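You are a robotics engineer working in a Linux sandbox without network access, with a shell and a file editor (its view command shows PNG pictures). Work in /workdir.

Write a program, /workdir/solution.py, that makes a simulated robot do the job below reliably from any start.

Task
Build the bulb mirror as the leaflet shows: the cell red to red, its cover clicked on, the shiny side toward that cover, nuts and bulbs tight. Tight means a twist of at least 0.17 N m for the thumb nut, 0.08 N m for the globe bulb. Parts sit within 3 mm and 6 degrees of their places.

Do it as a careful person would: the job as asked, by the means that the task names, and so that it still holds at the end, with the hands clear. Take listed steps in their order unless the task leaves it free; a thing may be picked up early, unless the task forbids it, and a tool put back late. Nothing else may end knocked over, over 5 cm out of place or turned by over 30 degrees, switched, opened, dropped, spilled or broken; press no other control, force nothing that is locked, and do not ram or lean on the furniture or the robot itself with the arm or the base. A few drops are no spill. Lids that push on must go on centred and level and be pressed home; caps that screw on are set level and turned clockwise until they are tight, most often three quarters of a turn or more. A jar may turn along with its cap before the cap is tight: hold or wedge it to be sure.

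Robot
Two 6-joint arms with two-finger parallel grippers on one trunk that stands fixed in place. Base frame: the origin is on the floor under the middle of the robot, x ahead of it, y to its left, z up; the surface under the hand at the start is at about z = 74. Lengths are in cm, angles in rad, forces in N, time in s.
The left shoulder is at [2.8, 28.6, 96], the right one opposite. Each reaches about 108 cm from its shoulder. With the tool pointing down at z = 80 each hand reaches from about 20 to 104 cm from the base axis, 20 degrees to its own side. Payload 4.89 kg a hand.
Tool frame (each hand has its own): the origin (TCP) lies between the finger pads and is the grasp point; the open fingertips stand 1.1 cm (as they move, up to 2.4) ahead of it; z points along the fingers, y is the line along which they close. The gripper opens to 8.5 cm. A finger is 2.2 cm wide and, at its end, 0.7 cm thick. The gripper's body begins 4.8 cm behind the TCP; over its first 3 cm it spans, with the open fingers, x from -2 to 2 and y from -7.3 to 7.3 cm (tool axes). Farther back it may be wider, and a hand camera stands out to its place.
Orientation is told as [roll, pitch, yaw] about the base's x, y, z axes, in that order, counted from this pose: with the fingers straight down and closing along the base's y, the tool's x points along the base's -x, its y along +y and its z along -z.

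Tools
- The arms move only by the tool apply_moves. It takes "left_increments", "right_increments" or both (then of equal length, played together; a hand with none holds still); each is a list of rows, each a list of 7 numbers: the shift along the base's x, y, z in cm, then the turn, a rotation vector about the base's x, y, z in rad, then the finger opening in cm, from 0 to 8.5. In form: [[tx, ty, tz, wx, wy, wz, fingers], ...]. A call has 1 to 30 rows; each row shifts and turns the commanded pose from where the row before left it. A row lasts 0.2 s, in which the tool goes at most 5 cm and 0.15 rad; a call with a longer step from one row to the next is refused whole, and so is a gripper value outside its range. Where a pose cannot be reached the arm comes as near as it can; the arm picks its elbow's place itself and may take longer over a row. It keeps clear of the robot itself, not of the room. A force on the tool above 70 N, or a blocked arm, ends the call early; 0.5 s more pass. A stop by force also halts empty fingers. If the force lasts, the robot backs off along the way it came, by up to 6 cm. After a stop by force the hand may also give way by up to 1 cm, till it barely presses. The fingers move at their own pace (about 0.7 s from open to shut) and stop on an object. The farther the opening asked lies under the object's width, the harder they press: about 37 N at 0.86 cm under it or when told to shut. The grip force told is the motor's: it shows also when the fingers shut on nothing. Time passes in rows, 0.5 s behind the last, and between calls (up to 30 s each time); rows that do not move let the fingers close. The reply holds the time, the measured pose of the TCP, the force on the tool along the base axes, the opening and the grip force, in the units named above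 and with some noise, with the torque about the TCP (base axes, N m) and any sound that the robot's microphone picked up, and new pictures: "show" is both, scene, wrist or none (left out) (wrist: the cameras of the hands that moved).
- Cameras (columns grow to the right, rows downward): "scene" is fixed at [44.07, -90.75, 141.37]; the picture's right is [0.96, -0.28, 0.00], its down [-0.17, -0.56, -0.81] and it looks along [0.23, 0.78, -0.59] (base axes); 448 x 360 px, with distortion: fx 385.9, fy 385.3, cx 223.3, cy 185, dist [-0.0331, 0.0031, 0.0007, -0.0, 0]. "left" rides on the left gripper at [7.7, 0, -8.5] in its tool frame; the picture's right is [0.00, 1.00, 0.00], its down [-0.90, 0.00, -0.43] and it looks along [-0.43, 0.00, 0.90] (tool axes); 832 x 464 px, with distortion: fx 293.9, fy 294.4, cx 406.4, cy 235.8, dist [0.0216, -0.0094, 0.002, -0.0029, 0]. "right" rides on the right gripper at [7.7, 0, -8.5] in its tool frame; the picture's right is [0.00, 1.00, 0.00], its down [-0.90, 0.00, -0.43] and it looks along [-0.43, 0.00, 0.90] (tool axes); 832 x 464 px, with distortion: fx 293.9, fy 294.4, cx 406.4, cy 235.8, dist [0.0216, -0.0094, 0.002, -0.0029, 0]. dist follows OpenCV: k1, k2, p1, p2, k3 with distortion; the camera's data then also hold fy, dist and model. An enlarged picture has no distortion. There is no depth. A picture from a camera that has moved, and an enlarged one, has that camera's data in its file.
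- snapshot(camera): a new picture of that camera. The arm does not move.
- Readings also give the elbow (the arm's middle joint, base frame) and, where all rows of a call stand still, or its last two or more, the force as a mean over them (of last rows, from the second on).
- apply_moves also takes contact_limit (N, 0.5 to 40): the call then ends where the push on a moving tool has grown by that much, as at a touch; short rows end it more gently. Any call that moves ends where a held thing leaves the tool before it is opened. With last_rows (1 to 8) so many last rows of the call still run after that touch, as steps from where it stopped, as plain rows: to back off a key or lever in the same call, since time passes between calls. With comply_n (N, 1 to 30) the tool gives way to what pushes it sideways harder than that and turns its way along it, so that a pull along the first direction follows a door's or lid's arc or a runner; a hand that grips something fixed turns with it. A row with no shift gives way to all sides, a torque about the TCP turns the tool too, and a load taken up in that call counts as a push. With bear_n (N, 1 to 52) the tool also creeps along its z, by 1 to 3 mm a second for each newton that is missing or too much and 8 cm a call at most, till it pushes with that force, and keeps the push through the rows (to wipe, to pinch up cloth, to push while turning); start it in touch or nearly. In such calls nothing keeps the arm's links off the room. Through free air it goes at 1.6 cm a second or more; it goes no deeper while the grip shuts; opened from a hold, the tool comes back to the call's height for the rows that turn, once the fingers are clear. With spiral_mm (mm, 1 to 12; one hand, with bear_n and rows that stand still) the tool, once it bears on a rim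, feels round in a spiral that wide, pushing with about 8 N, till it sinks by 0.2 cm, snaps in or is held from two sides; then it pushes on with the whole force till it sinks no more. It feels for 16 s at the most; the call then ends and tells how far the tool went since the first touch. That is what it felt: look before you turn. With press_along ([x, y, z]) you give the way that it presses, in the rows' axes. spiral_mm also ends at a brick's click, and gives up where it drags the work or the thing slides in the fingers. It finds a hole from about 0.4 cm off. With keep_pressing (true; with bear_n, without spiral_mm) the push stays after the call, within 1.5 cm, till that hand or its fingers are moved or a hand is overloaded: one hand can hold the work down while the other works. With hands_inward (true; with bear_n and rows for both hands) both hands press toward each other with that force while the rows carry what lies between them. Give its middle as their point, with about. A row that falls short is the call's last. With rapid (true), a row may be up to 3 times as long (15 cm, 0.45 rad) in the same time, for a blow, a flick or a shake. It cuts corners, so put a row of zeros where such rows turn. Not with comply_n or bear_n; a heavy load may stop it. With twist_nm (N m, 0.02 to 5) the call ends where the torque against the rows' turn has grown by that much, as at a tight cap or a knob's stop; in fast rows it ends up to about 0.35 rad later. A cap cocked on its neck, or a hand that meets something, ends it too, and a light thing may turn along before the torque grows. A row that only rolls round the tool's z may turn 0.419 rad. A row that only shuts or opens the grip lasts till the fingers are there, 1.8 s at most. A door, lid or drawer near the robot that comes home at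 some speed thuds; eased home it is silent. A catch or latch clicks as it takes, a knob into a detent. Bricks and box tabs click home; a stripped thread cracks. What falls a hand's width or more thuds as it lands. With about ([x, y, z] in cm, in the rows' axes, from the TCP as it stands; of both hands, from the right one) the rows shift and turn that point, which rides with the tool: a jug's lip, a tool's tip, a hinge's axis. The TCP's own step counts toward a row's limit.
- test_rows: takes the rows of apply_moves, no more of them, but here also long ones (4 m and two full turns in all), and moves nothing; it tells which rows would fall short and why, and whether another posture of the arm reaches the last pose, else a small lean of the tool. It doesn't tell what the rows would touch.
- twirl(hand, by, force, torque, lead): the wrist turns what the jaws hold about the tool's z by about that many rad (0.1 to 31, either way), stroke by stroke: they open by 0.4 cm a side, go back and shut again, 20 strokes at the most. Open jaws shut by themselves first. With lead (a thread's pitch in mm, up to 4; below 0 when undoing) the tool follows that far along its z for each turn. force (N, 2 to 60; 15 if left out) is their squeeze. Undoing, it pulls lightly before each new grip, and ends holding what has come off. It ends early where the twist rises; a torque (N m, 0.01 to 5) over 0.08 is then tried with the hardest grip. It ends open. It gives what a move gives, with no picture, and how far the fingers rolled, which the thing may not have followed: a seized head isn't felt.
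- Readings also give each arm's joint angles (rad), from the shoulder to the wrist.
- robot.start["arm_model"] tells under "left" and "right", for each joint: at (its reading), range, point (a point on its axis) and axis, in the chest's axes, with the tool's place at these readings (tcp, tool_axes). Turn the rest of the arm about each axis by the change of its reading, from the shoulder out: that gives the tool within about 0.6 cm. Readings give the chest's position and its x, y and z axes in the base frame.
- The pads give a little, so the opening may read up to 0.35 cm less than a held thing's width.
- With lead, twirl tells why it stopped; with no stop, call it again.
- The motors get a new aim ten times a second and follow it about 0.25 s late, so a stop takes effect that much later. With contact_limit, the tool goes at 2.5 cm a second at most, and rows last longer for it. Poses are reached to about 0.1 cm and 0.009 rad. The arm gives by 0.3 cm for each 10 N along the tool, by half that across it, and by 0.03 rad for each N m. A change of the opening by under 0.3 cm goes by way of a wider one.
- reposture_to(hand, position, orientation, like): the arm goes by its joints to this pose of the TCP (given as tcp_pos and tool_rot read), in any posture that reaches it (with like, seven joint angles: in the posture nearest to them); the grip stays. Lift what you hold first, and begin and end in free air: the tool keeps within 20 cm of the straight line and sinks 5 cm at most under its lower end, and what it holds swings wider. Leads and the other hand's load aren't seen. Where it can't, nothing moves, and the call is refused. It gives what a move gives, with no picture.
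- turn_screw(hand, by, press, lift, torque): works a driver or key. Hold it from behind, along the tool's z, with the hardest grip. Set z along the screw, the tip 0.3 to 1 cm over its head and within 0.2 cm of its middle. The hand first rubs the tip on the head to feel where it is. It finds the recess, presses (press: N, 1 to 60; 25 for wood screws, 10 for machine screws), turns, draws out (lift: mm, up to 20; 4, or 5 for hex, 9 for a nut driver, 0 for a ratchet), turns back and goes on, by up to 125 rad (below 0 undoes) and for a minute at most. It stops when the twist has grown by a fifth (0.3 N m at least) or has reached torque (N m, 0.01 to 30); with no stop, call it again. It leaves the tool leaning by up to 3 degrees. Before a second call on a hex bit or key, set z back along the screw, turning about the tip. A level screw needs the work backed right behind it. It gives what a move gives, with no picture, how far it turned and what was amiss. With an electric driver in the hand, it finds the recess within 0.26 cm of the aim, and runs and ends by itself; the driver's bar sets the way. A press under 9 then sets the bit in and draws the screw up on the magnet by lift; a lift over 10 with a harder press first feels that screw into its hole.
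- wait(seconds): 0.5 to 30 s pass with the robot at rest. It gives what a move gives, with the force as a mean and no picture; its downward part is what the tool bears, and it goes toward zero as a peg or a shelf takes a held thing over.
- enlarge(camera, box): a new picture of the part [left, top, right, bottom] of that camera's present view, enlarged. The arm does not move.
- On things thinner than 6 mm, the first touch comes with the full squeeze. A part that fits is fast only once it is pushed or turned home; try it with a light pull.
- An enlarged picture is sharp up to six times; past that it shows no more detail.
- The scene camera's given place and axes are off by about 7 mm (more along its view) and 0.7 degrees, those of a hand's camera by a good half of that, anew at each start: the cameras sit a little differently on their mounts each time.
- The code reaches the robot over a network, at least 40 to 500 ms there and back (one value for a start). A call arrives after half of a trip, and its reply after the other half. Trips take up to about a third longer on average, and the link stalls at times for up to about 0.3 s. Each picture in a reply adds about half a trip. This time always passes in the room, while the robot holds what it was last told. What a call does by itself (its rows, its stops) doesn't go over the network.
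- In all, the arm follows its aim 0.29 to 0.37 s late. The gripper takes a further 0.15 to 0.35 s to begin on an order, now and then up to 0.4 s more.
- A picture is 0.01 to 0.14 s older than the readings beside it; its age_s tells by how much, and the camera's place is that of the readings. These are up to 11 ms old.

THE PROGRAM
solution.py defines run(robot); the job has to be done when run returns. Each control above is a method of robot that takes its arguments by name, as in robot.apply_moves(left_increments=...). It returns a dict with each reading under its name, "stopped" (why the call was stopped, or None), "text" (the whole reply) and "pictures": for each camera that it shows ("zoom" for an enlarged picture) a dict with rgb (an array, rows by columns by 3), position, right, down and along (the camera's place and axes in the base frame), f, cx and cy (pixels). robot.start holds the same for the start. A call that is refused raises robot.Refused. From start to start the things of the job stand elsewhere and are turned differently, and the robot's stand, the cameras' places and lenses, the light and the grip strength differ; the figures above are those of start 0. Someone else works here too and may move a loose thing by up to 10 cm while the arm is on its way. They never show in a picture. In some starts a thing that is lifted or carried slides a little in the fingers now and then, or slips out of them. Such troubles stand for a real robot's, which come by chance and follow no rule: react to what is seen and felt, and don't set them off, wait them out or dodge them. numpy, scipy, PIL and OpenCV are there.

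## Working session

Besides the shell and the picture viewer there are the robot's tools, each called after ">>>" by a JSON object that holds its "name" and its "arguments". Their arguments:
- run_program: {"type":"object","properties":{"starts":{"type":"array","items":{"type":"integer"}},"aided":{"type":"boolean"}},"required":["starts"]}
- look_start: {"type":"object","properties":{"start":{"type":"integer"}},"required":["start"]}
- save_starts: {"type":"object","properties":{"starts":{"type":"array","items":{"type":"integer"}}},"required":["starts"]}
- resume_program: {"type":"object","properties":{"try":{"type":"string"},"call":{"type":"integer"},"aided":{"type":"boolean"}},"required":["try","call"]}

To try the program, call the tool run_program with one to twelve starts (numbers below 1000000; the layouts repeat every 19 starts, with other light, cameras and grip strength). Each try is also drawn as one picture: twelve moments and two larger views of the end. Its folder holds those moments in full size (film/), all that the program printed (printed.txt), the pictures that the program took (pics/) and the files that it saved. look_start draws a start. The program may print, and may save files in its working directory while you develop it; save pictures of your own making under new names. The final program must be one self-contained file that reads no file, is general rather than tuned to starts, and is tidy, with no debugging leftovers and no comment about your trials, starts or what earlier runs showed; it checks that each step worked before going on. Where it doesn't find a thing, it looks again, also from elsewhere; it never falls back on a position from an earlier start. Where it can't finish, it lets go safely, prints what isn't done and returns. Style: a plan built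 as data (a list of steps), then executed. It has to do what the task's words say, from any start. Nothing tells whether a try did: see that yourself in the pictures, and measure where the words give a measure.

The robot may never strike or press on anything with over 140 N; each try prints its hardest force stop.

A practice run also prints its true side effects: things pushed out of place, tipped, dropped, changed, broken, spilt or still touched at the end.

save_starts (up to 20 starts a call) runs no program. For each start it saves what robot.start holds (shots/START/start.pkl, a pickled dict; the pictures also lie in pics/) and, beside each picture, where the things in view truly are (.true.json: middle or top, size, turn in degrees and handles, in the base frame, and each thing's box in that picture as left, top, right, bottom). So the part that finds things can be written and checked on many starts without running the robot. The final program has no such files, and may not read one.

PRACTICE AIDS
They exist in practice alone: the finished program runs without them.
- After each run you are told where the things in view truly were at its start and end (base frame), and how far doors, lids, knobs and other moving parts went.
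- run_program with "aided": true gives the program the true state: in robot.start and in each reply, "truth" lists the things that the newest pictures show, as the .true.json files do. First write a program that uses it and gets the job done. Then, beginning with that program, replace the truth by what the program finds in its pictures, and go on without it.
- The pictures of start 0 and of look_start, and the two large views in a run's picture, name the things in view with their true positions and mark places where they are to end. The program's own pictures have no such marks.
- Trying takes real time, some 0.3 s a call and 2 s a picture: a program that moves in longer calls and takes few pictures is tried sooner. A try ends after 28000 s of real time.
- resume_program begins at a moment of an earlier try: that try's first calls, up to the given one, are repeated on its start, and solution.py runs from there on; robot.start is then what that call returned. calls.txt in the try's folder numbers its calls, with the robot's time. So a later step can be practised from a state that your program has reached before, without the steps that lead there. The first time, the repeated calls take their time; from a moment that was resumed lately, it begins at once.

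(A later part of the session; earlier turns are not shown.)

```bash
cd /workdir; cat src/d_vision.py src/e_scene.py
```

```text
# ---------------------------------------------------------------- pictures
# Ranges of log(red / green), log(blue / green) and log(green), all relative to the table top.
COLOURS = {
    "table": ((-0.06, 0.05), (-0.06, 0.07), (-1.0, 0.6)),
    "tray": ((-0.08, 0.06), (0.11, 0.32), (-1.0, 0.6)),
    "ground": ((-0.08, 0.06), (-0.06, 0.32), (-1.3, 0.6)),
    "white": ((0.07, 0.18), (0.05, 0.14), (0.05, 2.0)),
    "paper": ((0.07, 0.22), (0.03, 0.15), (-0.4, 2.0)),
    "cream": ((0.08, 0.18), (-0.02, 0.075), (-0.2, 2.0)),
    "milky": ((0.07, 0.18), (-0.02, 0.12), (-0.2, 2.0)),
    "pink": ((0.21, 0.6), (0.09, 0.27), (-1.8, 1.0)),
    "teal": ((-2.5, -0.2), (0.0, 0.35), (-1.3, 0.5)),
    "red": ((0.55, 4.0), (-0.05, 0.45), (-3.0, 0.3)),
    "brass": ((0.05, 0.6), (-1.8, -0.13), (-1.5, 1.0)),
    "copper": ((0.2, 0.7), (-0.15, 0.09), (-1.6, 0.6)),
    "dark": ((0.05, 0.35), (0.03, 0.25), (-3.0, -0.4)),
    "shiny": ((-3.0, 4.0), (-3.0, 3.0), (-0.45, 2.0)),
}
SOFTNESS = (0.04, 0.04, 0.25)


def tones(image):
    logs = np.log(cv2.GaussianBlur(image, (0, 0), 0.8) + 6)
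    return np.stack([logs[..., 0] - logs[..., 1], logs[..., 2] - logs[..., 1], logs[..., 1]], -1)


@dataclass
class Camera:
    """What is learnt about a hand's camera: how it really sits, and how it sees the table's colour."""
    correction: np.ndarray = field(default_factory=lambda: np.eye(4))
    table_tone: np.ndarray = field(default_factory=lambda: np.zeros(3))

    def balance(self, views):
        ground = lattice(np.arange(45, 90, 1.5), np.arange(-55, 55, 1.5), [TABLE])
        seen = np.vstack([view.sample(tones(view.image), ground)[view.sees(ground)] for view in views])
        guesses = seen[::len(seen) // 200 + 1]
        like = norm(seen[None, :, :2] - guesses[:, None, :2]) < 0.03
        self.table_tone = np.median(seen[like[like.sum(1).argmax()]], 0)


class View:
    """A picture, its camera's place, and the parts of the robot that may be in it."""

    def __init__(self, picture, camera, robot):
        left, _, right = np.linalg.svd(np.array([picture["right"], picture["down"], picture["along"]], float).T)
        self.told, self.camera, self.robot = frame(picture["position"], left @ right), camera, robot
        self.focal = np.array([picture["f"], picture.get("fy", picture["f"])], float)
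        self.centre = np.array([picture["cx"], picture["cy"]], float) - 0.5
        self.distortion = picture.get("dist")
        self.rgb = picture["rgb"]
        self.size = np.array(self.rgb.shape[1::-1])
        self.cache = {}

    @property
    def pose(self):
        return self.told @ self.camera.correction

    @property
    def eye(self):
        return self.pose[:3, 3]

    @property
    def image(self):
        return self.level(0)

    def level(self, halvings):
        if halvings not in self.cache:
            self.cache[halvings] = cv2.pyrDown(self.level(halvings - 1)) if halvings else self.rgb.astype(np.float32)
        return self.cache[halvings]

    def project(self, points):
        pose = self.pose
        local = (points - pose[:3, 3]) @ pose[:3, :3]
        flat = local[..., :2] / np.maximum(local[..., 2:], 0.05)
        if self.distortion is not None:
            k1, k2, p1, p2, k3 = self.distortion
            x, y, square = flat[..., 0], flat[..., 1], np.minimum((flat * flat).sum(-1), 4)
            gain = 1 + square * (k1 + square * (k2 + square * k3))
            flat = np.stack([x * gain + 2 * p1 * x * y + p2 * (square + 2 * x * x),
                             y * gain + 2 * p2 * x * y + p1 * (square + 2 * y * y)], -1)
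        return flat * self.focal + self.centre

    def frames(self, pixels, margin=0):
        return ((pixels >= margin) & (pixels <= self.size - 1 - margin)).all(-1)

    def index(self, pixels):
        whole = np.clip(pixels + 0.5, 0, self.size - 1).astype(int)
        return whole[..., 1], whole[..., 0]

    def sample(self, image, points):
        return image[self.index(self.project(points))]

    def sees(self, points):
        return self.frames(self.project(points)) & ~self.robot.hides(points, self.eye, 0.1)

    def colour(self, name):
        """How well each pixel fits a colour, from 0 to 255."""
        if name not in self.cache:
            low, high = np.array(COLOURS[name], np.float32).T
            tone = tones(self.image) - self.camera.table_tone.astype(np.float32)
            inside = (np.minimum(tone - low, high - tone) / np.float32(SOFTNESS)).min(-1)
            self.cache[name] = (255 * np.clip(0.5 + inside, 0, 1)).astype(np.uint8)
        return self.cache[name]

    def free_of(self, solids):
        """The pixels that none of the solids covers."""
        pixels = lattice(np.arange(0, self.size[0], 4), np.arange(0, self.size[1], 4))
        ends = carry(self.pose, 70 * np.c_[(pixels - self.centre) / self.focal, np.ones(len(pixels))])
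        covered = np.concatenate([solids.hides(part, self.eye, 0.25) for part in np.array_split(ends, 26)])
        coarse = covered.reshape(-1, (self.size[1] + 3) // 4).T
        return ~np.kron(coarse, np.ones((4, 4), bool))[:self.size[1], :self.size[0]]

    def forget(self):
        self.cache.clear()


def visible_edges(view, things, others):
    """The things' edges that show in a view, past each other, the other things and the robot."""
    eye, found = view.eye, []
    for thing in things:
        points, ways, out, outer = thing.kind.model.outline(carry(inverse(thing.pose), eye))
        axes = thing.pose[:3, :3].T
        found.append((carry(thing.pose, points), ways @ axes, out @ axes, outer))
    columns = [np.concatenate(column) for column in zip(*found)]
    keep = np.flatnonzero(view.frames(view.project(columns[0]), 5))
    for solids, grow in ((view.robot, 0.12), (solids_of(things), -0.03), (others, 0.06)):
        keep = keep[~solids.hides(columns[0][keep], eye, grow)]
    return [column[keep] for column in columns]


@dataclass
class Edges:
    """Model edges in one view, and how far outward of them (cm) the picture's edges lie."""
    points: np.ndarray
    out: np.ndarray
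    outer: np.ndarray
    miss: np.ndarray
    found: np.ndarray
    pixel: float

    def slopes(self, pivot):
        """How the edges move outward with a shift and a turn in the pivot's axes."""
        axes = pivot[:3, :3]
        return np.hstack([self.out @ axes, np.cross(self.points - pivot[:3, 3], self.out) @ axes])

    @property
    def weight(self):
        return min(1, 40 / (len(self.miss) + 1)) / (0.015 ** 2 + (0.5 * self.pixel) ** 2)

    @property
    def matched(self):
        return self.found & (np.abs(self.miss) < 0.03 + 1.1 * self.pixel)


def measure_edges(view, things, others, reach, by_hue=False):
    """Looks for an edge in the picture, or in its hue alone, across each model edge, up to reach cm to either side."""
    points, ways, out, outer = visible_edges(view, things, others)
    if len(points) < 5:
        return Edges(points[:0], out[:0], outer[:0], np.zeros(0), np.zeros(0, bool), 1.0)
    pixels = view.project(points)
    along = unit(view.project(points + 0.01 * ways) - pixels)
    across = along[:, ::-1] * [1, -1]
    scale = ((view.project(points + 0.01 * out) - pixels) * across).sum(1) / 0.01
    across, scale = across * np.sign(scale)[:, None], np.maximum(np.abs(scale), 1)
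    span = max(2.5, reach * np.median(scale))
    halvings = int(np.clip(np.ceil(np.log2(span / 9)), 0, 3))
    span /= 2 ** halvings
    steps = np.arange(-np.ceil(span) - 3, np.ceil(span) + 3.1, 0.5)
    line = pixels[:, None] / 2 ** halvings + steps[:, None] * across[:, None]
    profile = sum(cv2.remap(view.level(halvings), (line + side * along[:, None]).astype(np.float32), None, cv2.INTER_CUBIC,
                            borderMode=cv2.BORDER_REPLICATE) for side in (-1.5, 0, 1.5)) / 3
    if by_hue:
        profile = 500 * (profile + 10) / (profile + 10).sum(2, keepdims=True)
    slope = 2 * norm(gaussian_filter1d(profile, 1.7, axis=1, order=1))
    inner = slope[:, 1:-1]
    peaks = (inner > slope[:, :-2]) & (inner >= slope[:, 2:]) & (np.abs(steps[1:-1]) <= span) & (inner > 3.5)
    best = (peaks * np.sqrt(inner) * np.exp(-0.5 * (steps[1:-1] / (0.7 * span)) ** 2)).argmax(1) + 1
    before, top, after = (slope[np.arange(len(best)), best + k] for k in (-1, 0, 1))
    place = steps[best] + np.clip(0.25 * (before - after) / np.minimum(before - 2 * top + after, -1e-6), -0.25, 0.25)
    return Edges(points, out, outer, place * 2 ** halvings / scale, peaks.any(1), 1 / np.median(scale))


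def robust_step(measured, slopes, spread, so_far, reach):
    """The change that best lays the model edges on the measured ones, given how far it may spread.

    Each picture may also show its silhouettes a little fat or thin."""
    count = len(spread)
    slopes = np.vstack([np.hstack([part, np.outer(edges.outer, np.arange(len(measured)) == k)])
                        for k, (edges, part) in enumerate(zip(measured, slopes))])
    miss = np.concatenate([edges.miss for edges in measured])
    weight = np.concatenate([edges.weight * edges.found for edges in measured])
    width = np.concatenate([np.full(len(edges.miss), max(0.25 * reach, 0.8 * edges.pixel)) for edges in measured])
    prior = 1 / np.r_[spread, [0.01 + 0.3 * edges.pixel for edges in measured]] ** 2
    so_far, step = np.r_[so_far, np.zeros(len(measured))], np.zeros(len(prior))
    for _ in range(6):
        trusted = slopes.T * (weight / (1 + ((miss - slopes @ step) / width) ** 2))
        step = np.linalg.solve(trusted @ slopes + np.diag(prior), trusted @ miss - prior * so_far)
    return step[:count]


def edge_tally(things, views, others):
    """How many of the things' visible edges the pictures bear out, and how many there are; sharp views count more."""
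    measured = [measure_edges(view, things, others, 0.1) for view in views]
    return sum(np.array([edges.matched.sum(), len(edges.miss)]) * min(1, 0.04 / edges.pixel) for edges in measured)


def colour_share(things, views, others):
    """How well the things' colours show where they should."""
    votes = []
    for view, thing in product(views, things):
        model = thing.kind.model
        points, normals = carry(thing.pose, model.spots[:, :3]), model.spots[:, 3:] @ thing.pose[:3, :3].T
        shown = view.sees(points) & (~normals.any(1) | ((normals * unit(view.eye - points)).sum(1) > 0.15))
        for solids in (others, solids_of(other for other in things if other is not thing)):
            shown &= ~solids.hides(points, view.eye, -0.1)
        for name in set(model.colours[shown]):
            votes += list(view.sample(view.colour(name), points[shown & (model.colours == name)]) / 255)
    return (sum(votes) + 0.5) / (len(votes) + 1)


@dataclass
class Fit:
    change: np.ndarray
    matched: float = 0.0
    shown: float = 0.0
    colour: float = 0.0

    @property
    def edges(self):
        return self.matched / (self.shown + 3)

    @property
    def score(self):
        return self.edges + 0.4 * self.colour

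    @property
    def good(self):
        return self.edges > 0.5 and self.colour > 0.35


def ranked(readings):
    """(fit, ...) readings in the order of how much they explain; the first is given the benefit of the doubt."""
    most = max((reading[0].shown for reading in readings), default=0) + 1
    merit = [(1.7 * found.matched - found.shown) / most + 0.6 * found.colour + 0.03 * (k == 0)
             for k, (found, *_) in enumerate(readings)]
    return [readings[k] for k in np.argsort(merit)[::-1]]


def fit(things, views, others, pivot, spread, reach=0.4, tries=1):
    """Finds the rigid change that lays the things' edges on the pictures.

    spread tells how far they may shift and turn in the pivot's axes. The tries begin by hue and by brightness
    in turn; from the third on, they start elsewhere in the spread."""
    dice, best = np.random.default_rng(0), None
    for attempt in range(tries):
        state, now = dice.normal(size=6) * spread * (attempt > 1), reach
        for shrink in (1, 0.7, 0.6, 0.6, 0.6, 1):
            now = max(0.08, now * shrink)
            there = pivot @ twist(state)
            measured = [measure_edges(view, moved(things, there @ inverse(pivot)), others, now, now > 0.25 and attempt % 2 == 0)
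                        for view in views]
            for edges in measured if now > 0.25 else ():
                edges.found &= edges.outer | ~edges.outer.any()
            slopes = [edges.slopes(frame(there[:3, 3], pivot[:3, :3])) for edges in measured]
            step = robust_step(measured, slopes, spread, state, now)
            state = np.r_[state[:3] + step[:3], rotvec(rot(step[3:]) @ rot(state[3:]))]
        change = pivot @ twist(state) @ inverse(pivot)
        placed = moved(things, change)
        found = Fit(change, *edge_tally(placed, views, others), colour_share(placed, views, others))
        if best is None or found.score > best.score + 0.01:
            best = found
        if best.edges > 0.8 and best.good:
            break
    return best


ON_TABLE = np.array([0.5, 0.5, 0.003, 3e-4, 3e-4, 0.04])
LOOSE = np.array([0.4, 0.4, 0.4, 0.12, 0.12, 0.2])
LEVEL = np.array([1, 1, 1, 0.01, 0.01, 1])
MOUNTING = np.array([0.3, 0.3, 0.6, 0.008, 0.008, 0.008])


def calibrate(foot, views, others, reaches):
    """Adjusts the foot's place and the cameras' mountings together, till all views agree."""
    cameras = list({id(view.camera): view.camera for view in views}.values())
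    for reach in reaches:
        pivot = frame(foot.pose[:3, 3])
        measured = [measure_edges(view, [foot], others, reach) for view in views]
        slopes = [np.hstack([edges.slopes(pivot)] + [-edges.slopes(view.pose) * (view.camera is camera) for camera in cameras])
                  for view, edges in zip(views, measured)]
        so_far = np.concatenate([np.zeros(6)] + [np.r_[c.correction[:3, 3], rotvec(c.correction)] for c in cameras])
        spread = np.concatenate([ON_TABLE * [1, 1, 0.01, 0.01, 0.01, 1]] + [MOUNTING] * len(cameras))
        step = robust_step(measured, slopes, spread, so_far, reach).reshape(-1, 6)
        foot.pose = pivot @ twist(step[0]) @ inverse(pivot) @ foot.pose
        for camera, change in zip(cameras, step[1:]):
            camera.correction = camera.correction @ twist(change)


class Atlas:
    """Maps of where, at any height over a stretch of the table, the views agree on a colour."""

    def __init__(self, views, low, high, step=0.5):
        self.views, self.step = views, step
        self.xs, self.ys = (np.arange(low[k], high[k], step) for k in (0, 1))
        self.grid = np.stack(np.meshgrid(self.xs, self.ys, [0], indexing="ij"), -1)[:, :, 0]
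        self.clear = [view.free_of(view.robot) for view in views]
        self.pixels, self.covers = {}, {}

    def unexplained(self, colour, known):
        """For each view, the pixels whose colour is not that of a known thing."""
        masks = list(self.clear)
        for thing in known:
            if thing.kind in (LEAFLET, PANEL) or colour in thing.kind.model.colours or (
                    colour in ("cream", "paper") and "white" in thing.kind.model.colours):
                if thing not in self.covers:
                    self.covers[thing] = [view.free_of(solids_of([thing])) for view in self.views]
                masks = [mask & free for mask, free in zip(masks, self.covers[thing])]
        return masks

    def layer(self, colour, height, masks):
        if height not in self.pixels:
            spots = [view.project(self.grid + height * EZ) for view in self.views]
            self.pixels[height] = [(np.ravel_multi_index(view.index(at), view.size[::-1]).astype(np.int32), view.frames(at))
                                   for view, at in zip(self.views, spots)]
        votes, voters = np.zeros(self.grid.shape[:2], np.float32), 0.3
        for view, mask, (index, framed) in zip(self.views, masks, self.pixels[height]):
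            counts = framed & mask.ravel()[index]
            votes, voters = votes + counts * view.colour(colour).ravel()[index].astype(np.float32), voters + counts
        return (votes / voters / 255).astype(np.float32)

    def search(self, things, known, turns, count, apart=2.0):
        """The best places for things that stand together around the origin, as (score, shift and turn)."""
        points = np.vstack([carry(thing.pose, thing.kind.model.spots[:, :3]) for thing in things])
        colours = np.concatenate([thing.kind.model.colours for thing in things])
        facing = np.concatenate([thing.kind.model.spots[:, 3:] @ thing.pose[2, :3] for thing in things]) > -0.5
        points, colours = points[facing], colours[facing]
        if "ground" not in colours:
            skin = things[0].skin()
            skin = skin[skin[:, 2] < points[:, 2].max() + 2]
            margin = 0.4 + 0.15 * np.ptp(skin[:, 2])
            low, high = skin.min(0) - margin, skin.max(0) + margin
            around = circle(20) / np.abs(circle(20)).max(1, keepdims=True) * (high - low) / 2 + (low + high) / 2
            around[:, 2] = np.percentile(points[:, 2], 90)
            points, colours = np.vstack([points, around]), np.append(colours, ["ground"] * len(around))
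        shares = np.where(colours == "ground", 1 / (colours == "ground").sum(), 1 / (colours != "ground").sum())
        masks = {name: self.unexplained(name, known) for name in set(colours)}
        keys = [(name, round(height / 0.7) * 0.7) for name, height in zip(colours, points[:, 2])]
        border = int(norm(points[:, :2]).max() / self.step) + 2
        layers = {key: np.pad(self.layer(*key, masks[key[0]]), border) for key in set(keys)}
        rows, columns = self.grid.shape[:2]
        best, best_turn = np.zeros((rows, columns), np.float32), np.zeros((rows, columns))
        for turn in turns:
            cells = border + np.round(carry(turned(EZ, turn), points)[:, :2] / self.step).astype(int)
            inside, outside = np.zeros((2, rows, columns), np.float32)
            for key, share, (i, j) in zip(keys, shares.astype(np.float32), cells):
                total = outside if key[0] == "ground" else inside
                total += share * layers[key][i:i + rows, j:j + columns]
            score = inside * (0.1 + 0.9 * outside)
            best_turn[score > best] = turn
            best = np.maximum(best, score)
        found = []
        for _ in range(count):
            i, j = np.unravel_index(best.argmax(), best.shape)
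            found.append((float(best[i, j]), frame(self.grid[i, j]) @ turned(EZ, best_turn[i, j])))
            best[norm(self.grid - self.grid[i, j]) < apart] = 0
        return found


def lying(kind, rest, floor):
    """The pose of a thing that lies in a given way at a given height, with its middle over the origin."""
    thing = Thing(kind, rest)
    lowest = 0 if kind is LEAFLET else thing.skin()[:, 2].min()
    return shifted(rest, [-thing.middle[0], -thing.middle[1], floor - lowest])


def level_poses(kind, pose, others, fallen):
    """How else a small round part might stand or lie at about the same place."""
    if kind is BULB:
        turns = [UPRIGHT] + [turn @ kind.rests[1] for turn in ANY_SPIN] * fallen
        return [frame(carry(pose, GLOBE)) @ turn @ frame(-GLOBE) for turn in turns]
    if kind is NUT and fallen:
        place, heights = Thing(kind, pose).middle * [1, 1, 0], TABLE + np.arange(0, 6, 0.1)
        floor = heights[(others.distance(place + (heights[:, None] + 0.05) * EZ) > 0).argmax()]
        rests = [kind.rests[0], kind.rests[2]] + [turn @ kind.rests[1] for turn in ANY_SPIN]
        return [frame(place) @ lying(kind, rest, floor) for rest in rests]
    return []


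def best_reading(kind, pose, views, others, spread, reach=0.4, tries=1, fallen=False):
    """Fits a thing from a first guess, also turned in the ways that look nearly the same: (fit, pose)."""
    found, guesses = [], [(pose @ turn, spread) for turn in kind.mistakable + kind.overturned * fallen]
    count = max(1, tries // len(guesses))
    guesses = [(guess, spread * LEVEL) for guess in level_poses(kind, pose, others, fallen)] + guesses
    for guess, freedom in guesses:
        thing = Thing(kind, guess)
        result = fit([thing], views, others, frame(thing.middle), freedom, reach, count if freedom is spread else 1)
        found.append((result, result.change @ guess))
    return ranked(found)[0]
# ---------------------------------------------------------------- the scene
FACING_THE_ROBOT = range(-134, -45, 4)


class Trouble(Exception):
    """A step did not go as it should; it can be tried anew."""


class NoWay(Trouble):
    """A hand cannot get to where it should; it has not moved."""


class Scene:
    """What is known of the table and of the things on it."""

    def __init__(self):
        self.low, self.high = np.array([20.0, -85.0]), np.array([125.0, 85.0])
        self.furniture, self.built, self.loose = [], [], []
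        self.tried = []  # the hands, and their poses, that have gone for loose parts

    @property
    def foot(self):
        return self.built[0]

    @property
    def things(self):
        return self.furniture + self.built + self.loose

    def solids(self, without=()):
        return solids_of(thing for thing in self.things if thing not in without)

    def obstacles(self, without=()):
        """The things, the table, the unknown room beside and behind it, and the robot's trunk."""
        room, (near, right), (far, left) = Model(), self.low, self.high
        room.solid([near - 1, -150, 0], [200, 150, TABLE])
        room.solid([near - 1, left + 8, 0], [200, 150, 115])
        room.solid([near - 1, -150, 0], [200, right - 8, 115])
        room.solid([far - 1, -150, 0], [200, 150, 200])
        room.solid([-20, -30, 0], [16, 30, 110])
        return Solids([(room, UPRIGHT)] + [(thing.kind.model, thing.pose) for thing in self.things if thing not in without])

    def skyline(self, without=()):
        """The height of the tallest thing that might have been moved."""
        return max((thing.skin()[:, 2].max() for thing in self.built + self.loose if thing not in without), default=TABLE)

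    def around(self, step):
        """Points on what is built, near the seat of a step."""
        part = Thing(step.kind, self.foot.pose @ step.seat)
        points = np.vstack([thing.skin() for thing in self.built])
        return points[norm(points - part.middle) < norm(part.skin() - part.middle).max() + 7]

    def find_table(self, views):
        atlas = Atlas(views, self.low, self.high, 1.0)
        green = (atlas.layer("table", TABLE, atlas.clear) > 0.6).astype(np.uint8)
        cells = atlas.grid[cv2.morphologyEx(green, cv2.MORPH_OPEN, np.ones((5, 5))) > 0][:, :2]
        if len(cells) < 1000:
            raise Trouble("the table is not to be seen")
        self.low, self.high = cells.min(0), cells.max(0)

    def chart(self, views):
        return Atlas(views, self.low, self.high)

    def find_furniture(self, atlas):
        """Finds the leaflet on its stand and the trays. They only matter as obstacles."""
        before, self.furniture = self.furniture, []
        for kinds in ([LEAFLET], [BULB_TRAY, FRAME_TRAY]):
            pose, others = lying(kinds[0], kinds[0].rests[0], TABLE), self.solids()
            found = atlas.search([Thing(kinds[0], pose)], self.built, FACING_THE_ROBOT, len(kinds), 20)
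            places = [change @ pose for score, change in found if score > 0.35]
            guesses = [[(thing.kind, thing.pose) for thing in before if thing.kind in kinds]]
            guesses += [zip(order, places) for order in permutations(kinds)]
            readings = [[(kind, *best_reading(kind, place, atlas.views, others, ON_TABLE, 1.0, 4)) for kind, place in guess]
                        for guess in guesses]
            best = max(readings, key=lambda reading: sum(result.edges for _, result, _ in reading))
            self.furniture += [Thing(kind, place) for kind, _, place in best]

    def find_foot(self, atlas):
        """Looks for the foot, with what is built on it; tells whether it was found."""
        built = moved(self.built, frame(TABLE * EZ) @ inverse(self.foot.pose)) if self.built else [Thing(FOOT, frame(TABLE * EZ))]
        places = [place for count in {1, len(built)} for place in atlas.search(built[:count], self.furniture, range(0, 360, 4), 3)]
        guesses = [moved(built, change @ turn) for score, change in places if score > 0.15 for turn in FOOT.mistakable]
        others, found = self.solids(self.built), []
        for guess in guesses + [self.built] * bool(self.built):
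            result = fit(guess, atlas.views, others, guess[0].pose, ON_TABLE, 0.9)
            found.append((result, moved(guess, result.change)))
        result, placed = max(found, key=lambda entry: entry[0].score, default=(Fit(UPRIGHT), None))
        if result.score < 0.5:
            return False
        self.built = self.built or placed
        for thing, there in zip(self.built, placed):
            thing.pose = there.pose
        return True

    def guesses(self, kind, atlas, count, anyhow):
        """Poses at which the colours suggest a part: lying as usual, or anyhow and also on top of the foot."""
        trays = sorted((thing for thing in self.furniture if thing.kind is not LEAFLET), key=lambda tray: tray.kind is BULB_TRAY)
        found = [(1.0, tray.pose @ turn @ PANEL_CLIPS) for turn in QUARTERS[:4 if anyhow else 1] for tray in trays if kind is PANEL]
        found += [(0.3, self.foot.pose @ step.seat) for step in PLAN[len(self.built) - 1:][:3] if anyhow and step.kind is kind]
        floors = (0.25, 2.2, 4.7) if anyhow else (0.25, 0.95) if kind is BAR else (0.25,)
        for rest, floor in product(kind.rests if anyhow else kind.rests[:kind.usual], floors):
            pose = lying(kind, rest, TABLE + floor)
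            turns = [0] if kind.alike is ANY_SPIN and abs(rest[2, 2]) > 0.99 else range(0, 360, 5 if kind in (BAR, PANEL) else 12)
            for score, change in atlas.search([Thing(kind, pose)], self.things, turns, 2 * count + 1):
                on_foot = (np.abs(carry(inverse(self.foot.pose), change[:3, 3])[:2]) < (12, 5)).all()
                on_tray = any(np.abs(carry(inverse(tray.pose), change[:3, 3])[:2]).max() < 12 for tray in trays)
                if score > 0.2 and (floor < 1 or on_foot):
                    found.append((score, shifted(change @ pose, (0.5 * on_tray - 0.25) * (floor < 1) * EZ)))
        return [pose for _, pose in sorted(found, key=lambda entry: -entry[0])[:3 * count + 9 * anyhow + 2]]

    def find_parts(self, kind, atlas, count, anyhow=False):
        """Adds up to count loose parts of a kind that are not known yet, and returns them."""
        others, places, found = self.solids(), [], []
        for pose in self.guesses(kind, atlas, count, anyhow):
            if anyhow or kind.usual > 1 or sum(place[0][0].edges > 0.8 for place in places) < count:
                reading = best_reading(kind, pose, atlas.views, others, LOOSE, 0.6, 5)
                part = Thing(kind, reading[1])
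                if reading[0].good and part.skin()[:, 2].min() > TABLE - 0.8:
                    same = [place for place in places if norm(Thing(kind, place[0][1]).middle - part.middle) < 2.0]
                    if same:
                        same[0].append(reading)
                    else:
                        places.append([reading])
        for _, pose in ranked([ranked(place)[0] for place in places]):
            part = Thing(kind, pose, list(atlas.views))
            apart = np.median(self.solids().distance(carry(pose, kind.model.spots[:, :3]))) > 0.2
            if len(found) < count and apart:
                found.append(part)
                self.loose.append(part)
        return found

    def free_spots(self, part, shoulders):
        """The bare stretches of table that are farthest from everything else: in easy reach of each shoulder, and of both."""
        low, high = np.maximum(self.low + 9, (38, -48)), np.minimum(self.high - 9, (82, 48))
        spots = lattice(np.arange(low[0], high[0], 2), np.arange(low[1], high[1], 2), [TABLE + 0.4])
        room = self.solids([part]).distance(spots, 12) - 0.03 * norm(spots - part.middle)
        stretches = [np.maximum(0, norm(spots[:, :2] - shoulder[:2]) - 70) for shoulder in shoulders]
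        best = [(room - 0.5 * stretch).argmax() for stretch in (*stretches, np.max(stretches, 0))]
        return sorted(spots[np.unique(best)] * [1, 1, 0], key=lambda spot: norm(spot - part.middle))
```

```bash
cd /workdir; cat src/f_arms.py src/g_planning.py
```

```text
# ---------------------------------------------------------------- the arms
ROLL_LIMIT = 2.88
SHARP = 0.035  # the size of a pixel, on the thing looked at, that will do for measuring
LINK_RADII = np.array([7.0] * 5 + [7.5] * 3 + [6.0] * 9 + [6.3] * 4 + [4.5] * 2)
CAMERA = camera_model()


class Arm:
    """An arm's kinematics, for many poses at once. The last joint rolls the tool about its own axis."""

    def __init__(self, model, chest):
        self.moving = np.flatnonzero(np.any(model["axis"], 1))
        self.home, self.limits = (np.array(model[key])[self.moving] for key in ("at", "range"))
        self.points = carry(chest, np.array(model["point"])[self.moving])
        self.axes = unit(np.array(model["axis"])[self.moving]) @ chest[:3, :3].T
        self.tool = chest @ frame(model["tcp"], rot(rotvec(np.array(model["tool_axes"]).T)))
        self.clockwise = np.sign(self.axes[5] @ self.tool[:3, 2])

    def chain(self, joints):
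        """The joints' points and axes, and the tool's pose."""
        link, points, axes = frame(np.zeros((len(joints), 3))), [], []
        for point, axis, angle in zip(self.points, self.axes, (joints - self.home).T):
            points.append(carry(link, point))
            axes.append(link[:, :3, :3] @ axis)
            turn = rot(angle[:, None] * axis)
            link = link @ frame(point - turn @ point, turn)
        return np.stack(points, 1), np.stack(axes, 1), link @ self.tool

    def solve(self, poses):
        """Joint angles for tool poses, and the slack that is left (rad) till a joint nears its limit or the arm its full stretch."""
        joints = np.tile(self.home, (len(poses), 1))
        for _ in range(24):
            points, axes, tool = self.chain(joints)
            ahead, axes = tool[:, None, :3, 2], axes[:, :5]
            miss = np.hstack([poses[:, :3, 3] - tool[:, :3, 3], 25 * np.cross(tool[:, :3, 2], poses[:, :3, 2])])
            if norm(miss).max() < 1e-3:
                break
            slopes = np.concatenate([np.cross(axes, tool[:, None, :3, 3] - points[:, :5]),
                                     25 * (axes - ahead * (axes * ahead).sum(2, keepdims=True))], 2)
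            step = np.linalg.solve(slopes @ slopes.swapaxes(1, 2) + 2 * np.eye(5), slopes @ miss[..., None])[..., 0]
            joints[:, :5] += step * np.minimum(1, 0.3 / (np.abs(step).max(1, keepdims=True) + 1e-12))
        roll = np.arctan2((poses[:, :3, 0] * tool[:, :3, 1]).sum(1), (poses[:, :3, 0] * tool[:, :3, 0]).sum(1))
        joints[:, 5] = wrap(joints[:, 5] + self.clockwise * roll)
        slack = np.c_[joints - self.limits[:, 0] - 0.05, self.limits[:, 1] - 0.05 - joints, joints[:, 2] - 0.3, 2.66 - joints[:, 2],
                      np.abs(np.sin(joints[:, 4])) - 0.35, ROLL_LIMIT + 0.1 - np.abs(joints[:, 5])].min(1)
        return joints, np.where(norm(miss) < 0.05, slack, np.minimum(slack, 0) - 0.2 * norm(miss))

    def roll(self, poses):
        """How far the wrist is rolled clockwise at these poses."""
        return self.clockwise * self.solve(poses)[0][:, 5]

    def rolled(self, poses, rolls):
        """The same poses with the wrist rolled to given angles."""
        return poses @ frame(axes=rot((rolls - self.roll(poses))[:, None] * EZ))

    def links(self, joints):
        """Middles of the balls (LINK_RADII) that enclose the arm."""
        points, _, tool = self.chain(joints)
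        top, flange = carry(tool, [0, 0, -24]), carry(tool, [0, 0, -15])
        inward = unit(points[:, 1] - points[:, 0])
        limbs = ((points[:, 1], points[:, 2] + 13 * inward, 5), (points[:, 2] + 22 * inward, points[:, 2] + inward, 3),
                 (points[:, 2], points[:, 3], 9), (points[:, 3], points[:, 4], 2), (points[:, 4], top, 2), (top, flange, 2))
        return np.stack([start + (end - start) * (k + 1) / count for start, end, count in limbs for k in range(count)], 1)


@lru_cache(maxsize=None)
def hand_skin(opening):
    """Points all over a hand, and the margin that each needs: the fingers may come closer to things than the rest."""
    model = Model()
    model.solids = gripper_model(opening).solids[[0, 1, 3, 4]]
    fingers, body = model.skin(0.6), np.vstack([gripper_model(opening).skin(1.3), CAMERA.skin(1.3)])
    points = np.vstack([fingers, body[body[:, 2] < tip_reach(opening) - 4.2]])
    return points, np.where(np.arange(len(points)) < len(fingers), 0, 0.45)


def hand_room(obstacles, poses, opening):
    """How much room a hand has at each pose, up to 2.5 cm."""
    points, margins = hand_skin(round(opening, 1))
    chunks = np.array_split(poses.reshape(-1, 4, 4), poses.size // 1600 + 1)
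    room = np.concatenate([(obstacles.distance(carry(chunk, points)) - margins).min(1) for chunk in chunks])
    return room.reshape(poses.shape[:-2])


def hang(poses, points):
    """How far points that are given in the tool's frame reach under its origin, at each pose."""
    return -(poses[..., 2, :3] @ points.T).min(-1)


def backed_off(poses, distances):
    """Each pose drawn back along its tool's axis by each distance."""
    return poses[..., None, :, :] @ frame(-np.array(distances, float)[:, None] * EZ)


class Hand:
    """One arm with its gripper and camera: its readings, its plain moves and its pictures."""

    def __init__(self, link, side):
        self.link, self.side, self.camera = link, side, Camera()
        start = link.reading
        self.arm = Arm(start["arm_model"][side], frame(start["chest position"], np.array(start["chest axes"]).T))
        self.aim, self.opening = self.pose, min(8.5, self.width)
        self.lens = start["pictures"][side]
        self.mount = inverse(self.pose) @ View(self.lens, self.camera, None).told
        self.load, self.hold = None, None  # the part in the fingers, and its Hold
        self.held, self.source = None, None  # its pose in the tool's frame, and the pose that it was taken from

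    def read(self, name):
        return np.array(self.link.reading[f"{self.side}_{name}"], float)

    @property
    def pose(self):
        return frame(self.read("tcp_pos"), Rotation.from_euler("xyz", self.read("tool_rot")).as_matrix() @ DOWN)

    @property
    def width(self):
        return float(self.read("grip_width"))

    @property
    def other(self):
        return next(hand for hand in self.link.hands if hand is not self)

    def pinches(self, width):
        return self.read("finger_force") > 2 and max(0.3 * width, width - 0.55) < self.width < width + 0.45

    def bulk(self, pose=None, camera=True):
        """The arm and hand as placed models, now or at another pose."""
        pose, links = self.pose if pose is None else pose, Model()
        for middle, radius in zip(self.arm.links(self.arm.solve(pose[None])[0])[0], LINK_RADII):
            links.solid(middle - radius, middle + radius, BALL)
        return [(gripper_model(round(self.width, 1)), pose)] + [(CAMERA, pose), (links, UPRIGHT)] * camera

    def arm_room(self, obstacles, poses, least_slack=0.0):
        """How much room the arm has at each pose; less than none where it is out of reach."""
        joints, slack = self.arm.solve(poses.reshape(-1, 4, 4))
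        room = (obstacles.distance(self.arm.links(joints), 12) - LINK_RADII)[:, 4:].min(1) - 0.5
        return np.where(slack > least_slack, room, -9).reshape(poses.shape[:-2])

    def play(self, poses, **options):
        """Runs through the poses, one to a row. Tells whether the move was stopped or fell short.

        The arm strays a little on a long way and jitters at each stop, so the aim is drawn toward where it arrives."""
        start, stopped = self.aim, False
        for first in range(0, len(poses), 30):
            rows = []
            for pose in poses[first:first + 30]:
                rows.append([*map(float, pose[:3, 3] - self.aim[:3, 3]), *map(float, rotvec(pose @ inverse(self.aim))), self.opening])
                self.aim = pose
            stopped = bool(self.link.call("apply_moves", **{f"{self.side}_increments": rows}, **options)["stopped"])
            if not stopped and gap(self.pose, self.aim)[0] > 0.9:
                self.link.call("wait", seconds=1)
                stopped = gap(self.pose, self.aim)[0] > 0.9
            if stopped:
                self.aim = self.pose
                break
        self.aim = shifted(self.aim, min(1, 0.45 + gap(start, self.aim)[0] / 12) * (self.pose - self.aim)[:3, 3])
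        if self.load:
            self.load.pose = self.pose @ self.held
        return stopped

    def way_to(self, goal, step):
        distance, angle = gap(self.aim, goal)
        return between(self.aim, goal, int(max(distance / step, angle / 0.14)) + 1)

    def slide(self, goal, step=2.0, **options):
        """Goes straight to a pose. Tells whether the move was stopped."""
        return self.play([*self.way_to(goal, step), goal], **options)

    def rest(self, rows=2):
        self.play([self.aim] * rows)

    def settle(self, goal):
        """Makes sure that the hand has come to the goal."""
        for _ in range(3):
            distance, angle = gap(self.pose, goal)
            if distance < 0.9 and angle < 0.025:
                return
            self.rest(3)
            self.aim = self.pose
            if gap(self.aim, goal)[0] < 3:
                self.slide(goal, 1.0)
        self.aim = self.pose
        raise Trouble(f"the {self.side} arm did not reach its goal")

    def grip(self, opening):
        """Moves the fingers and waits till they are there, or press on something."""
        closing, self.opening = opening < self.width, float(np.clip(opening, 0, 8.5))
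        for _ in range(4):
            self.rest(3)
            if abs(self.width - self.opening) < 0.12 or (closing and self.read("finger_force") > 2):
                return

    def pinch(self, width, force):
        """Closes the fingers on a thing of a known width, with about that force or with all they have."""
        self.grip(max(0, width - 0.1 - 1.05 * force / self.link.strength))

    def let_go(self, opening):
        self.load = None
        self.grip(opening)

    def view_from(self, pose, picture=None, robot=None):
        """A picture as a view; without one, the view that the camera would have from a pose."""
        view = View(picture or self.lens, self.camera, Solids(self.bulk(pose, False) + (robot or self.other.bulk())))
        if picture is None:
            view.told = pose @ self.mount
        return view

    def glance(self):
        return self.view_from(self.pose, self.link.call("snapshot", camera=self.side)["pictures"][self.side])

    def look(self, points):
        """Enlarged pictures that, side by side, show what is to be seen of some points."""
        whole, views = self.view_from(self.pose), []
        seen = whole.sees(points)
        points = points[seen] if seen.any() else points
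        pixels = np.clip(whole.project(points), 0, whole.size)
        zoom = np.clip(np.median(norm(points - whole.eye)) / whole.focal[0] / SHARP, 1, 6)
        low, span = pixels.min(0) - 16, np.ptp(pixels, axis=0) + 32
        counts = np.clip(np.ceil(span * zoom / whole.size - 0.4), 1, (2, 3))
        half = np.clip(span / counts / 2 + 2, whole.size / 12, whole.size / 2 - 1)
        for tile, filled in zip(*np.unique((pixels - low) * counts // span, axis=0, return_counts=True)):
            if filled > 0.06 * len(points):
                middle = np.clip(low + (tile + 0.5) * span / counts, half, whole.size - 1 - half)
                box = [int(edge) for edge in (*(middle - half), *(middle + half))]
                views.append(self.view_from(self.pose, self.link.call("enlarge", camera=self.side, box=box)["pictures"]["zoom"]))
        return views


class Link:
    """The line to the robot, and its latest readings."""

    def __init__(self, robot):
        self.robot, self.reading, self.sounds = robot, dict(robot.start), ""
        self.strength = 15.0  # the hardest grip read so far
        self.hands = [Hand(self, side) for side in ("left", "right")]

    def call(self, control, **arguments):
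        try:
            reply = getattr(self.robot, control)(**arguments)
        except self.robot.Refused as refusal:
            for hand in self.hands:
                hand.aim = hand.pose
            raise Trouble(f"the robot refused a call: {refusal}") from refusal
        self.reading.update(reply)
        self.sounds += str(reply.get("heard") or "")
        self.strength = max(self.strength, *(hand.read("finger_force") for hand in self.hands))
        return reply


# ---------------------------------------------------------------- planning
SIDESTEPS = np.vstack([NONE, 4 * circle(8), 10 * circle(8), 20 * circle(8)])


def route(hand, goal, obstacles, lowest=0.0):
    """Poses, one to a row, that take a hand and its load to a goal clear of the obstacles; None if there are none.

    It tries the straight way and ways up, over and down: first with ample room and not under the lowest height, then
    slower ones with less. The wrist rolls within its range."""
    start, arm = hand.aim, hand.arm
    load = carry(hand.held, hand.load.kind.model.skin(1.0)) if hand.load else None
    slack = min(0, arm.solve(start[None])[1][0] - 0.03)

    def room(poses):
        least = np.minimum(hand_room(obstacles, poses, hand.width), hand.arm_room(obstacles, poses, slack))
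        return least if load is None else np.minimum(least, obstacles.distance(carry(poses, load)).min(1))

    def leg(a, b, step):
        rolls = arm.roll(np.stack([a, b]))
        swing = np.cross(a[:3, 2], b[:3, 2])
        end = frame(b[:3, 3], rot(unit(swing) * angle_between(a[:3, 2], b[:3, 2])) @ a[:3, :3])
        distance, angle = gap(a, end)
        count = int(max(distance / step, (angle + abs(rolls[1] - rolls[0])) / 0.13)) + 1
        while True:
            poses = arm.rolled(between(a, end, count), np.linspace(*rolls, count + 1)[1:])
            if norm(rotvec(poses @ inverse(np.vstack([a[None], poses[:-1]])))).max() < 0.145 or count > 120:
                return poses
            count += 1 + count // 8

    def passable(corners, clearance):
        poses = np.vstack([leg(a, b, 1.5) for a, b in zip(corners, corners[1:])])
        needed = np.minimum.reduce([np.full(len(poses), clearance)] + [
            least - 0.15 * (2.2 / clearance) + 0.14 * clearance * norm(poses[:, :2, 3] - end[:2, 3])
            for least, end in zip(ends, (start, goal))])
        return (room(poses) > needed).all()

    def way_up(end, height, clearance, sidesteps):
        """The corners of a way from an end up to a height: straight, or with a step aside, which may set the tool upright."""
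        height = max(height, end[2, 3])
        upright = rot(unit(np.cross(end[:3, 2], -EZ)) * lean(end)) @ end[:3, :3]
        ways = [[end, frame((*end[:2, 3], height), end[:3, :3])]] + [
            [end, shifted(end, aside + EZ), frame((*(end[:3, 3] + aside)[:2], height), axes)]
            for aside in sidesteps for axes in (upright, end[:3, :3])[:1 + (lean(end) > 0.1)]]
        return next((way for way in ways if passable(way, clearance)), None)

    ends = room(np.stack([start, goal]))
    if ends[1] < 0:
        return None
    bottom, top = sorted((start[2, 3], goal[2, 3]))
    direct = [bottom] * bool(norm(goal[:2, 3] - start[:2, 3]) < 6)
    heights = [*direct, *np.arange(max(bottom, lowest), top, 4), *(max(top, lowest) + np.array([0, 1.5, 3, 6, 10, 15, 20]))]
    for clearance, height, sidesteps in [*product([2.2], heights, [()]), *product([1.0], [*heights[:-3], bottom], [()]),
                                         *product([1.0], max(top, lowest) + np.array([1, 8, 16]), [SIDESTEPS]),
                                         *product([1.0], top + np.arange(0, 9, 2), [()])]:
        up = way_up(start, height, clearance, sidesteps)
        down = up and way_up(goal, height, clearance, sidesteps)
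        if down and passable([up[-1], down[-1]], clearance):
            corners, pace = up + down[::-1], clearance * (1.4 if hand.load else 2.0)
            legs = [np.vstack([leg(a, b, pace), b[None]]) for a, b in zip(corners, corners[1:]) if sum(gap(a, b)) > 0.01]
            return np.vstack(legs + [goal[None]])
    return None


def viewpoints(points, elevations, stretch=1.0):
    """Tool poses from which a hand's camera has the points in the upper middle of its picture."""
    middle = (points.min(0) + points.max(0)) / 2
    distance, poses = stretch * np.clip(2.2 * norm(points - middle).max(), 24, 42), []
    for elevation, heading in product(elevations, range(0, 360, 20)):
        sight = (turned(EZ, heading) @ turned(EY, -elevation))[:3, :3] @ -EZ
        axes = (turned(EZ, heading) @ turned(EY, 19 - elevation))[:3, :3] @ DOWN
        poses.append(frame(middle - distance * sight - axes @ (7.7, 0, -8.5), axes))
    return np.array(poses)


def knowledge(view, things, others, spread):
    """How much a view would tell about the things' pose, as an information matrix in units of its spread."""
    points, _, out, outer = visible_edges(view, things, others)
    edges = Edges(points, out, outer, np.zeros(len(points)), outer, 0.04)
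    slopes = edges.slopes(frame(things[0].middle)) * spread
    return edges.weight * slopes.T @ slopes


@lru_cache(maxsize=None)
def pinches(kind, hold):
    """The tool's poses on a part, in the part's frame, that keep the open hand clear of it; and what each costs."""
    poses, costs = [], []
    flips = (1,) if kind.alike is ANY_SPIN else (1, -1)
    for (rank, depth), aside, flip, angle in product(enumerate(hold.depths), {hold.aside, -hold.aside}, flips, range(0, 360, 10)):
        across = flip * np.eye(3)[hold.across]
        ahead = turned(across, angle)[:3, :3] @ -EZ
        poses.append(frame(hold.point, np.c_[np.cross(across, ahead), across, ahead]) @ frame((aside, 0, depth - tip_reach(hold.width))))
        costs.append(hold.cost + 0.25 * rank)
    poses = np.array(poses)
    clear = hand_room(Solids([(kind.model, UPRIGHT)]), backed_off(poses, (0, 2, 4)), min(8.5, hold.width + 0.7)).min(1) > 0.1
    return poses[clear], np.array(costs)[clear]


def placing_room(hand, obstacles, tools, width, rise):
    """How much room a hand has to come down from rise cm above each pose, to open there, and to draw back."""
    descent = shifted(tools[:, None], np.linspace(0, rise, 6)[:, None] ** 2 / rise * EZ)
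    return np.minimum.reduce([hand_room(obstacles, descent, width).min(1),
                              hand_room(obstacles, backed_off(tools, (0, 1.5, 3.5, 6)), min(8.5, width + 0.8)).min(1),
                              hand.arm_room(obstacles, backed_off(tools, (0, 6))).min(1),
                              hand.arm_room(obstacles, shifted(tools, (rise + 2.4) * EZ))])


@dataclass
class Grasp:
    cost: float
    hand: Hand
    hold: Hold
    opening: float
    tool: np.ndarray  # in the part's frame, as the part lies
    target: np.ndarray  # the part's pose at which it is let go


def approaches(scene, obstacles, picks, width):
    """What it costs to bring the open fingers to each pose, and how far they open for it: not at all where they do not fit."""
    costs, openings = lean(picks) + np.abs(picks[:, 2, 1]), np.zeros(len(picks))
    for _, pose in scene.tried:
        costs += 0.4 * ((norm(picks[:, :3, 3] - pose[:3, 3]) < 0.6) & (norm(rotvec(picks @ inverse(pose))) < 0.3))
    fitting = hand_room(obstacles, picks, width) > 0.1
    for extra, penalty in ((1.5, 0), (0.7, 0.3)):
        untried, opening = np.flatnonzero(fitting & (openings == 0)), min(8.5, width + extra)
        if len(untried):
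            room = hand_room(obstacles, backed_off(picks[untried], (0, 0.9, 2.5, 4.5, 7)), opening)
            openings[untried] = opening * (room.min(1) > 0.12)
            costs[untried] += (penalty + 0.6 * np.maximum(0, 1 - room[:, 1:].min(1))) * (room.min(1) > 0.12)
    return costs, openings


def plan_grasp(scene, hands, part, source, targets, rise):
    """The best way to pick a part up from a pose so that it can be lowered, from rise cm above, to one of the target poses.

    Each pinch can be made, and let go, from any side on which the part is alike."""
    kind, obstacles, plans = part.kind, scene.obstacles([part]), []
    for hold in kind.holds:
        if plans and min(plan.cost for plan in plans) < hold.cost + 0.2:
            break
        ways, prices = pinches(kind, hold)
        tools, places = np.array(kind.alike)[:, None] @ ways, np.array(targets)[:, None] @ ways
        placeable = (lean(places) < 0.9) & (np.abs(places[..., 2, 1]) < 0.2)
        placeable[placeable] = places[placeable][:, 2, 3] - hang(places[placeable], hand_skin(hold.width)[0]) > TABLE + 0.1
        turn, way = np.nonzero((lean(source @ tools) < 1.08) & placeable.any(0))
        if not len(way):
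            continue
        tools = tools[turn, way]
        picks = source @ tools
        costs, openings = approaches(scene, obstacles, picks, hold.width)
        for hand in hands if openings.any() else ():
            usable = openings > 0
            usable[usable] = np.minimum(hand.arm_room(obstacles, backed_off(picks[usable], (0, 6.5))).min(1),
                                        hand.arm_room(obstacles, shifted(picks[usable], 12 * EZ))) > 0.5
            side = 0.012 * abs(source[1, 3] - hand.arm.points[0, 1])
            side += 0.3 * sum(who is hand and norm(pose[:3, 3] - picks[:, :3, 3]).min() < 1 for who, pose in scene.tried)
            effort = np.where(usable, prices[way] + costs + side + 0.03 * np.abs(hand.arm.roll(picks)), np.inf)
            best = np.where(way == np.arange(len(ways))[:, None], effort, np.inf).argmin(1)
            total = np.where(placeable & (way[best] == np.arange(len(ways))), effort[best] + 1.5 * lean(places), np.inf)
            order = np.argsort(total, axis=None)[:min(720, np.isfinite(total).sum())]
            for first in range(0, len(order), 60):
                chosen = np.unravel_index(order[first:first + 60], total.shape)
                ends, pick = places[chosen], best[chosen[1]]
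                room = placing_room(hand, obstacles, ends, hold.width, rise)
                cost = total[chosen] + 0.5 * np.maximum(0, 1 - room) + 0.03 * np.abs(hand.arm.roll(ends))
                plans += [Grasp(cost[k], hand, hold, openings[pick[k]], tools[pick[k]], ends[k] @ inverse(tools[pick[k]]))
                          for k in np.flatnonzero(room > 0.1)]
                if (room > 0.1).any():
                    break
    return min(plans, key=lambda plan: plan.cost, default=None)
```

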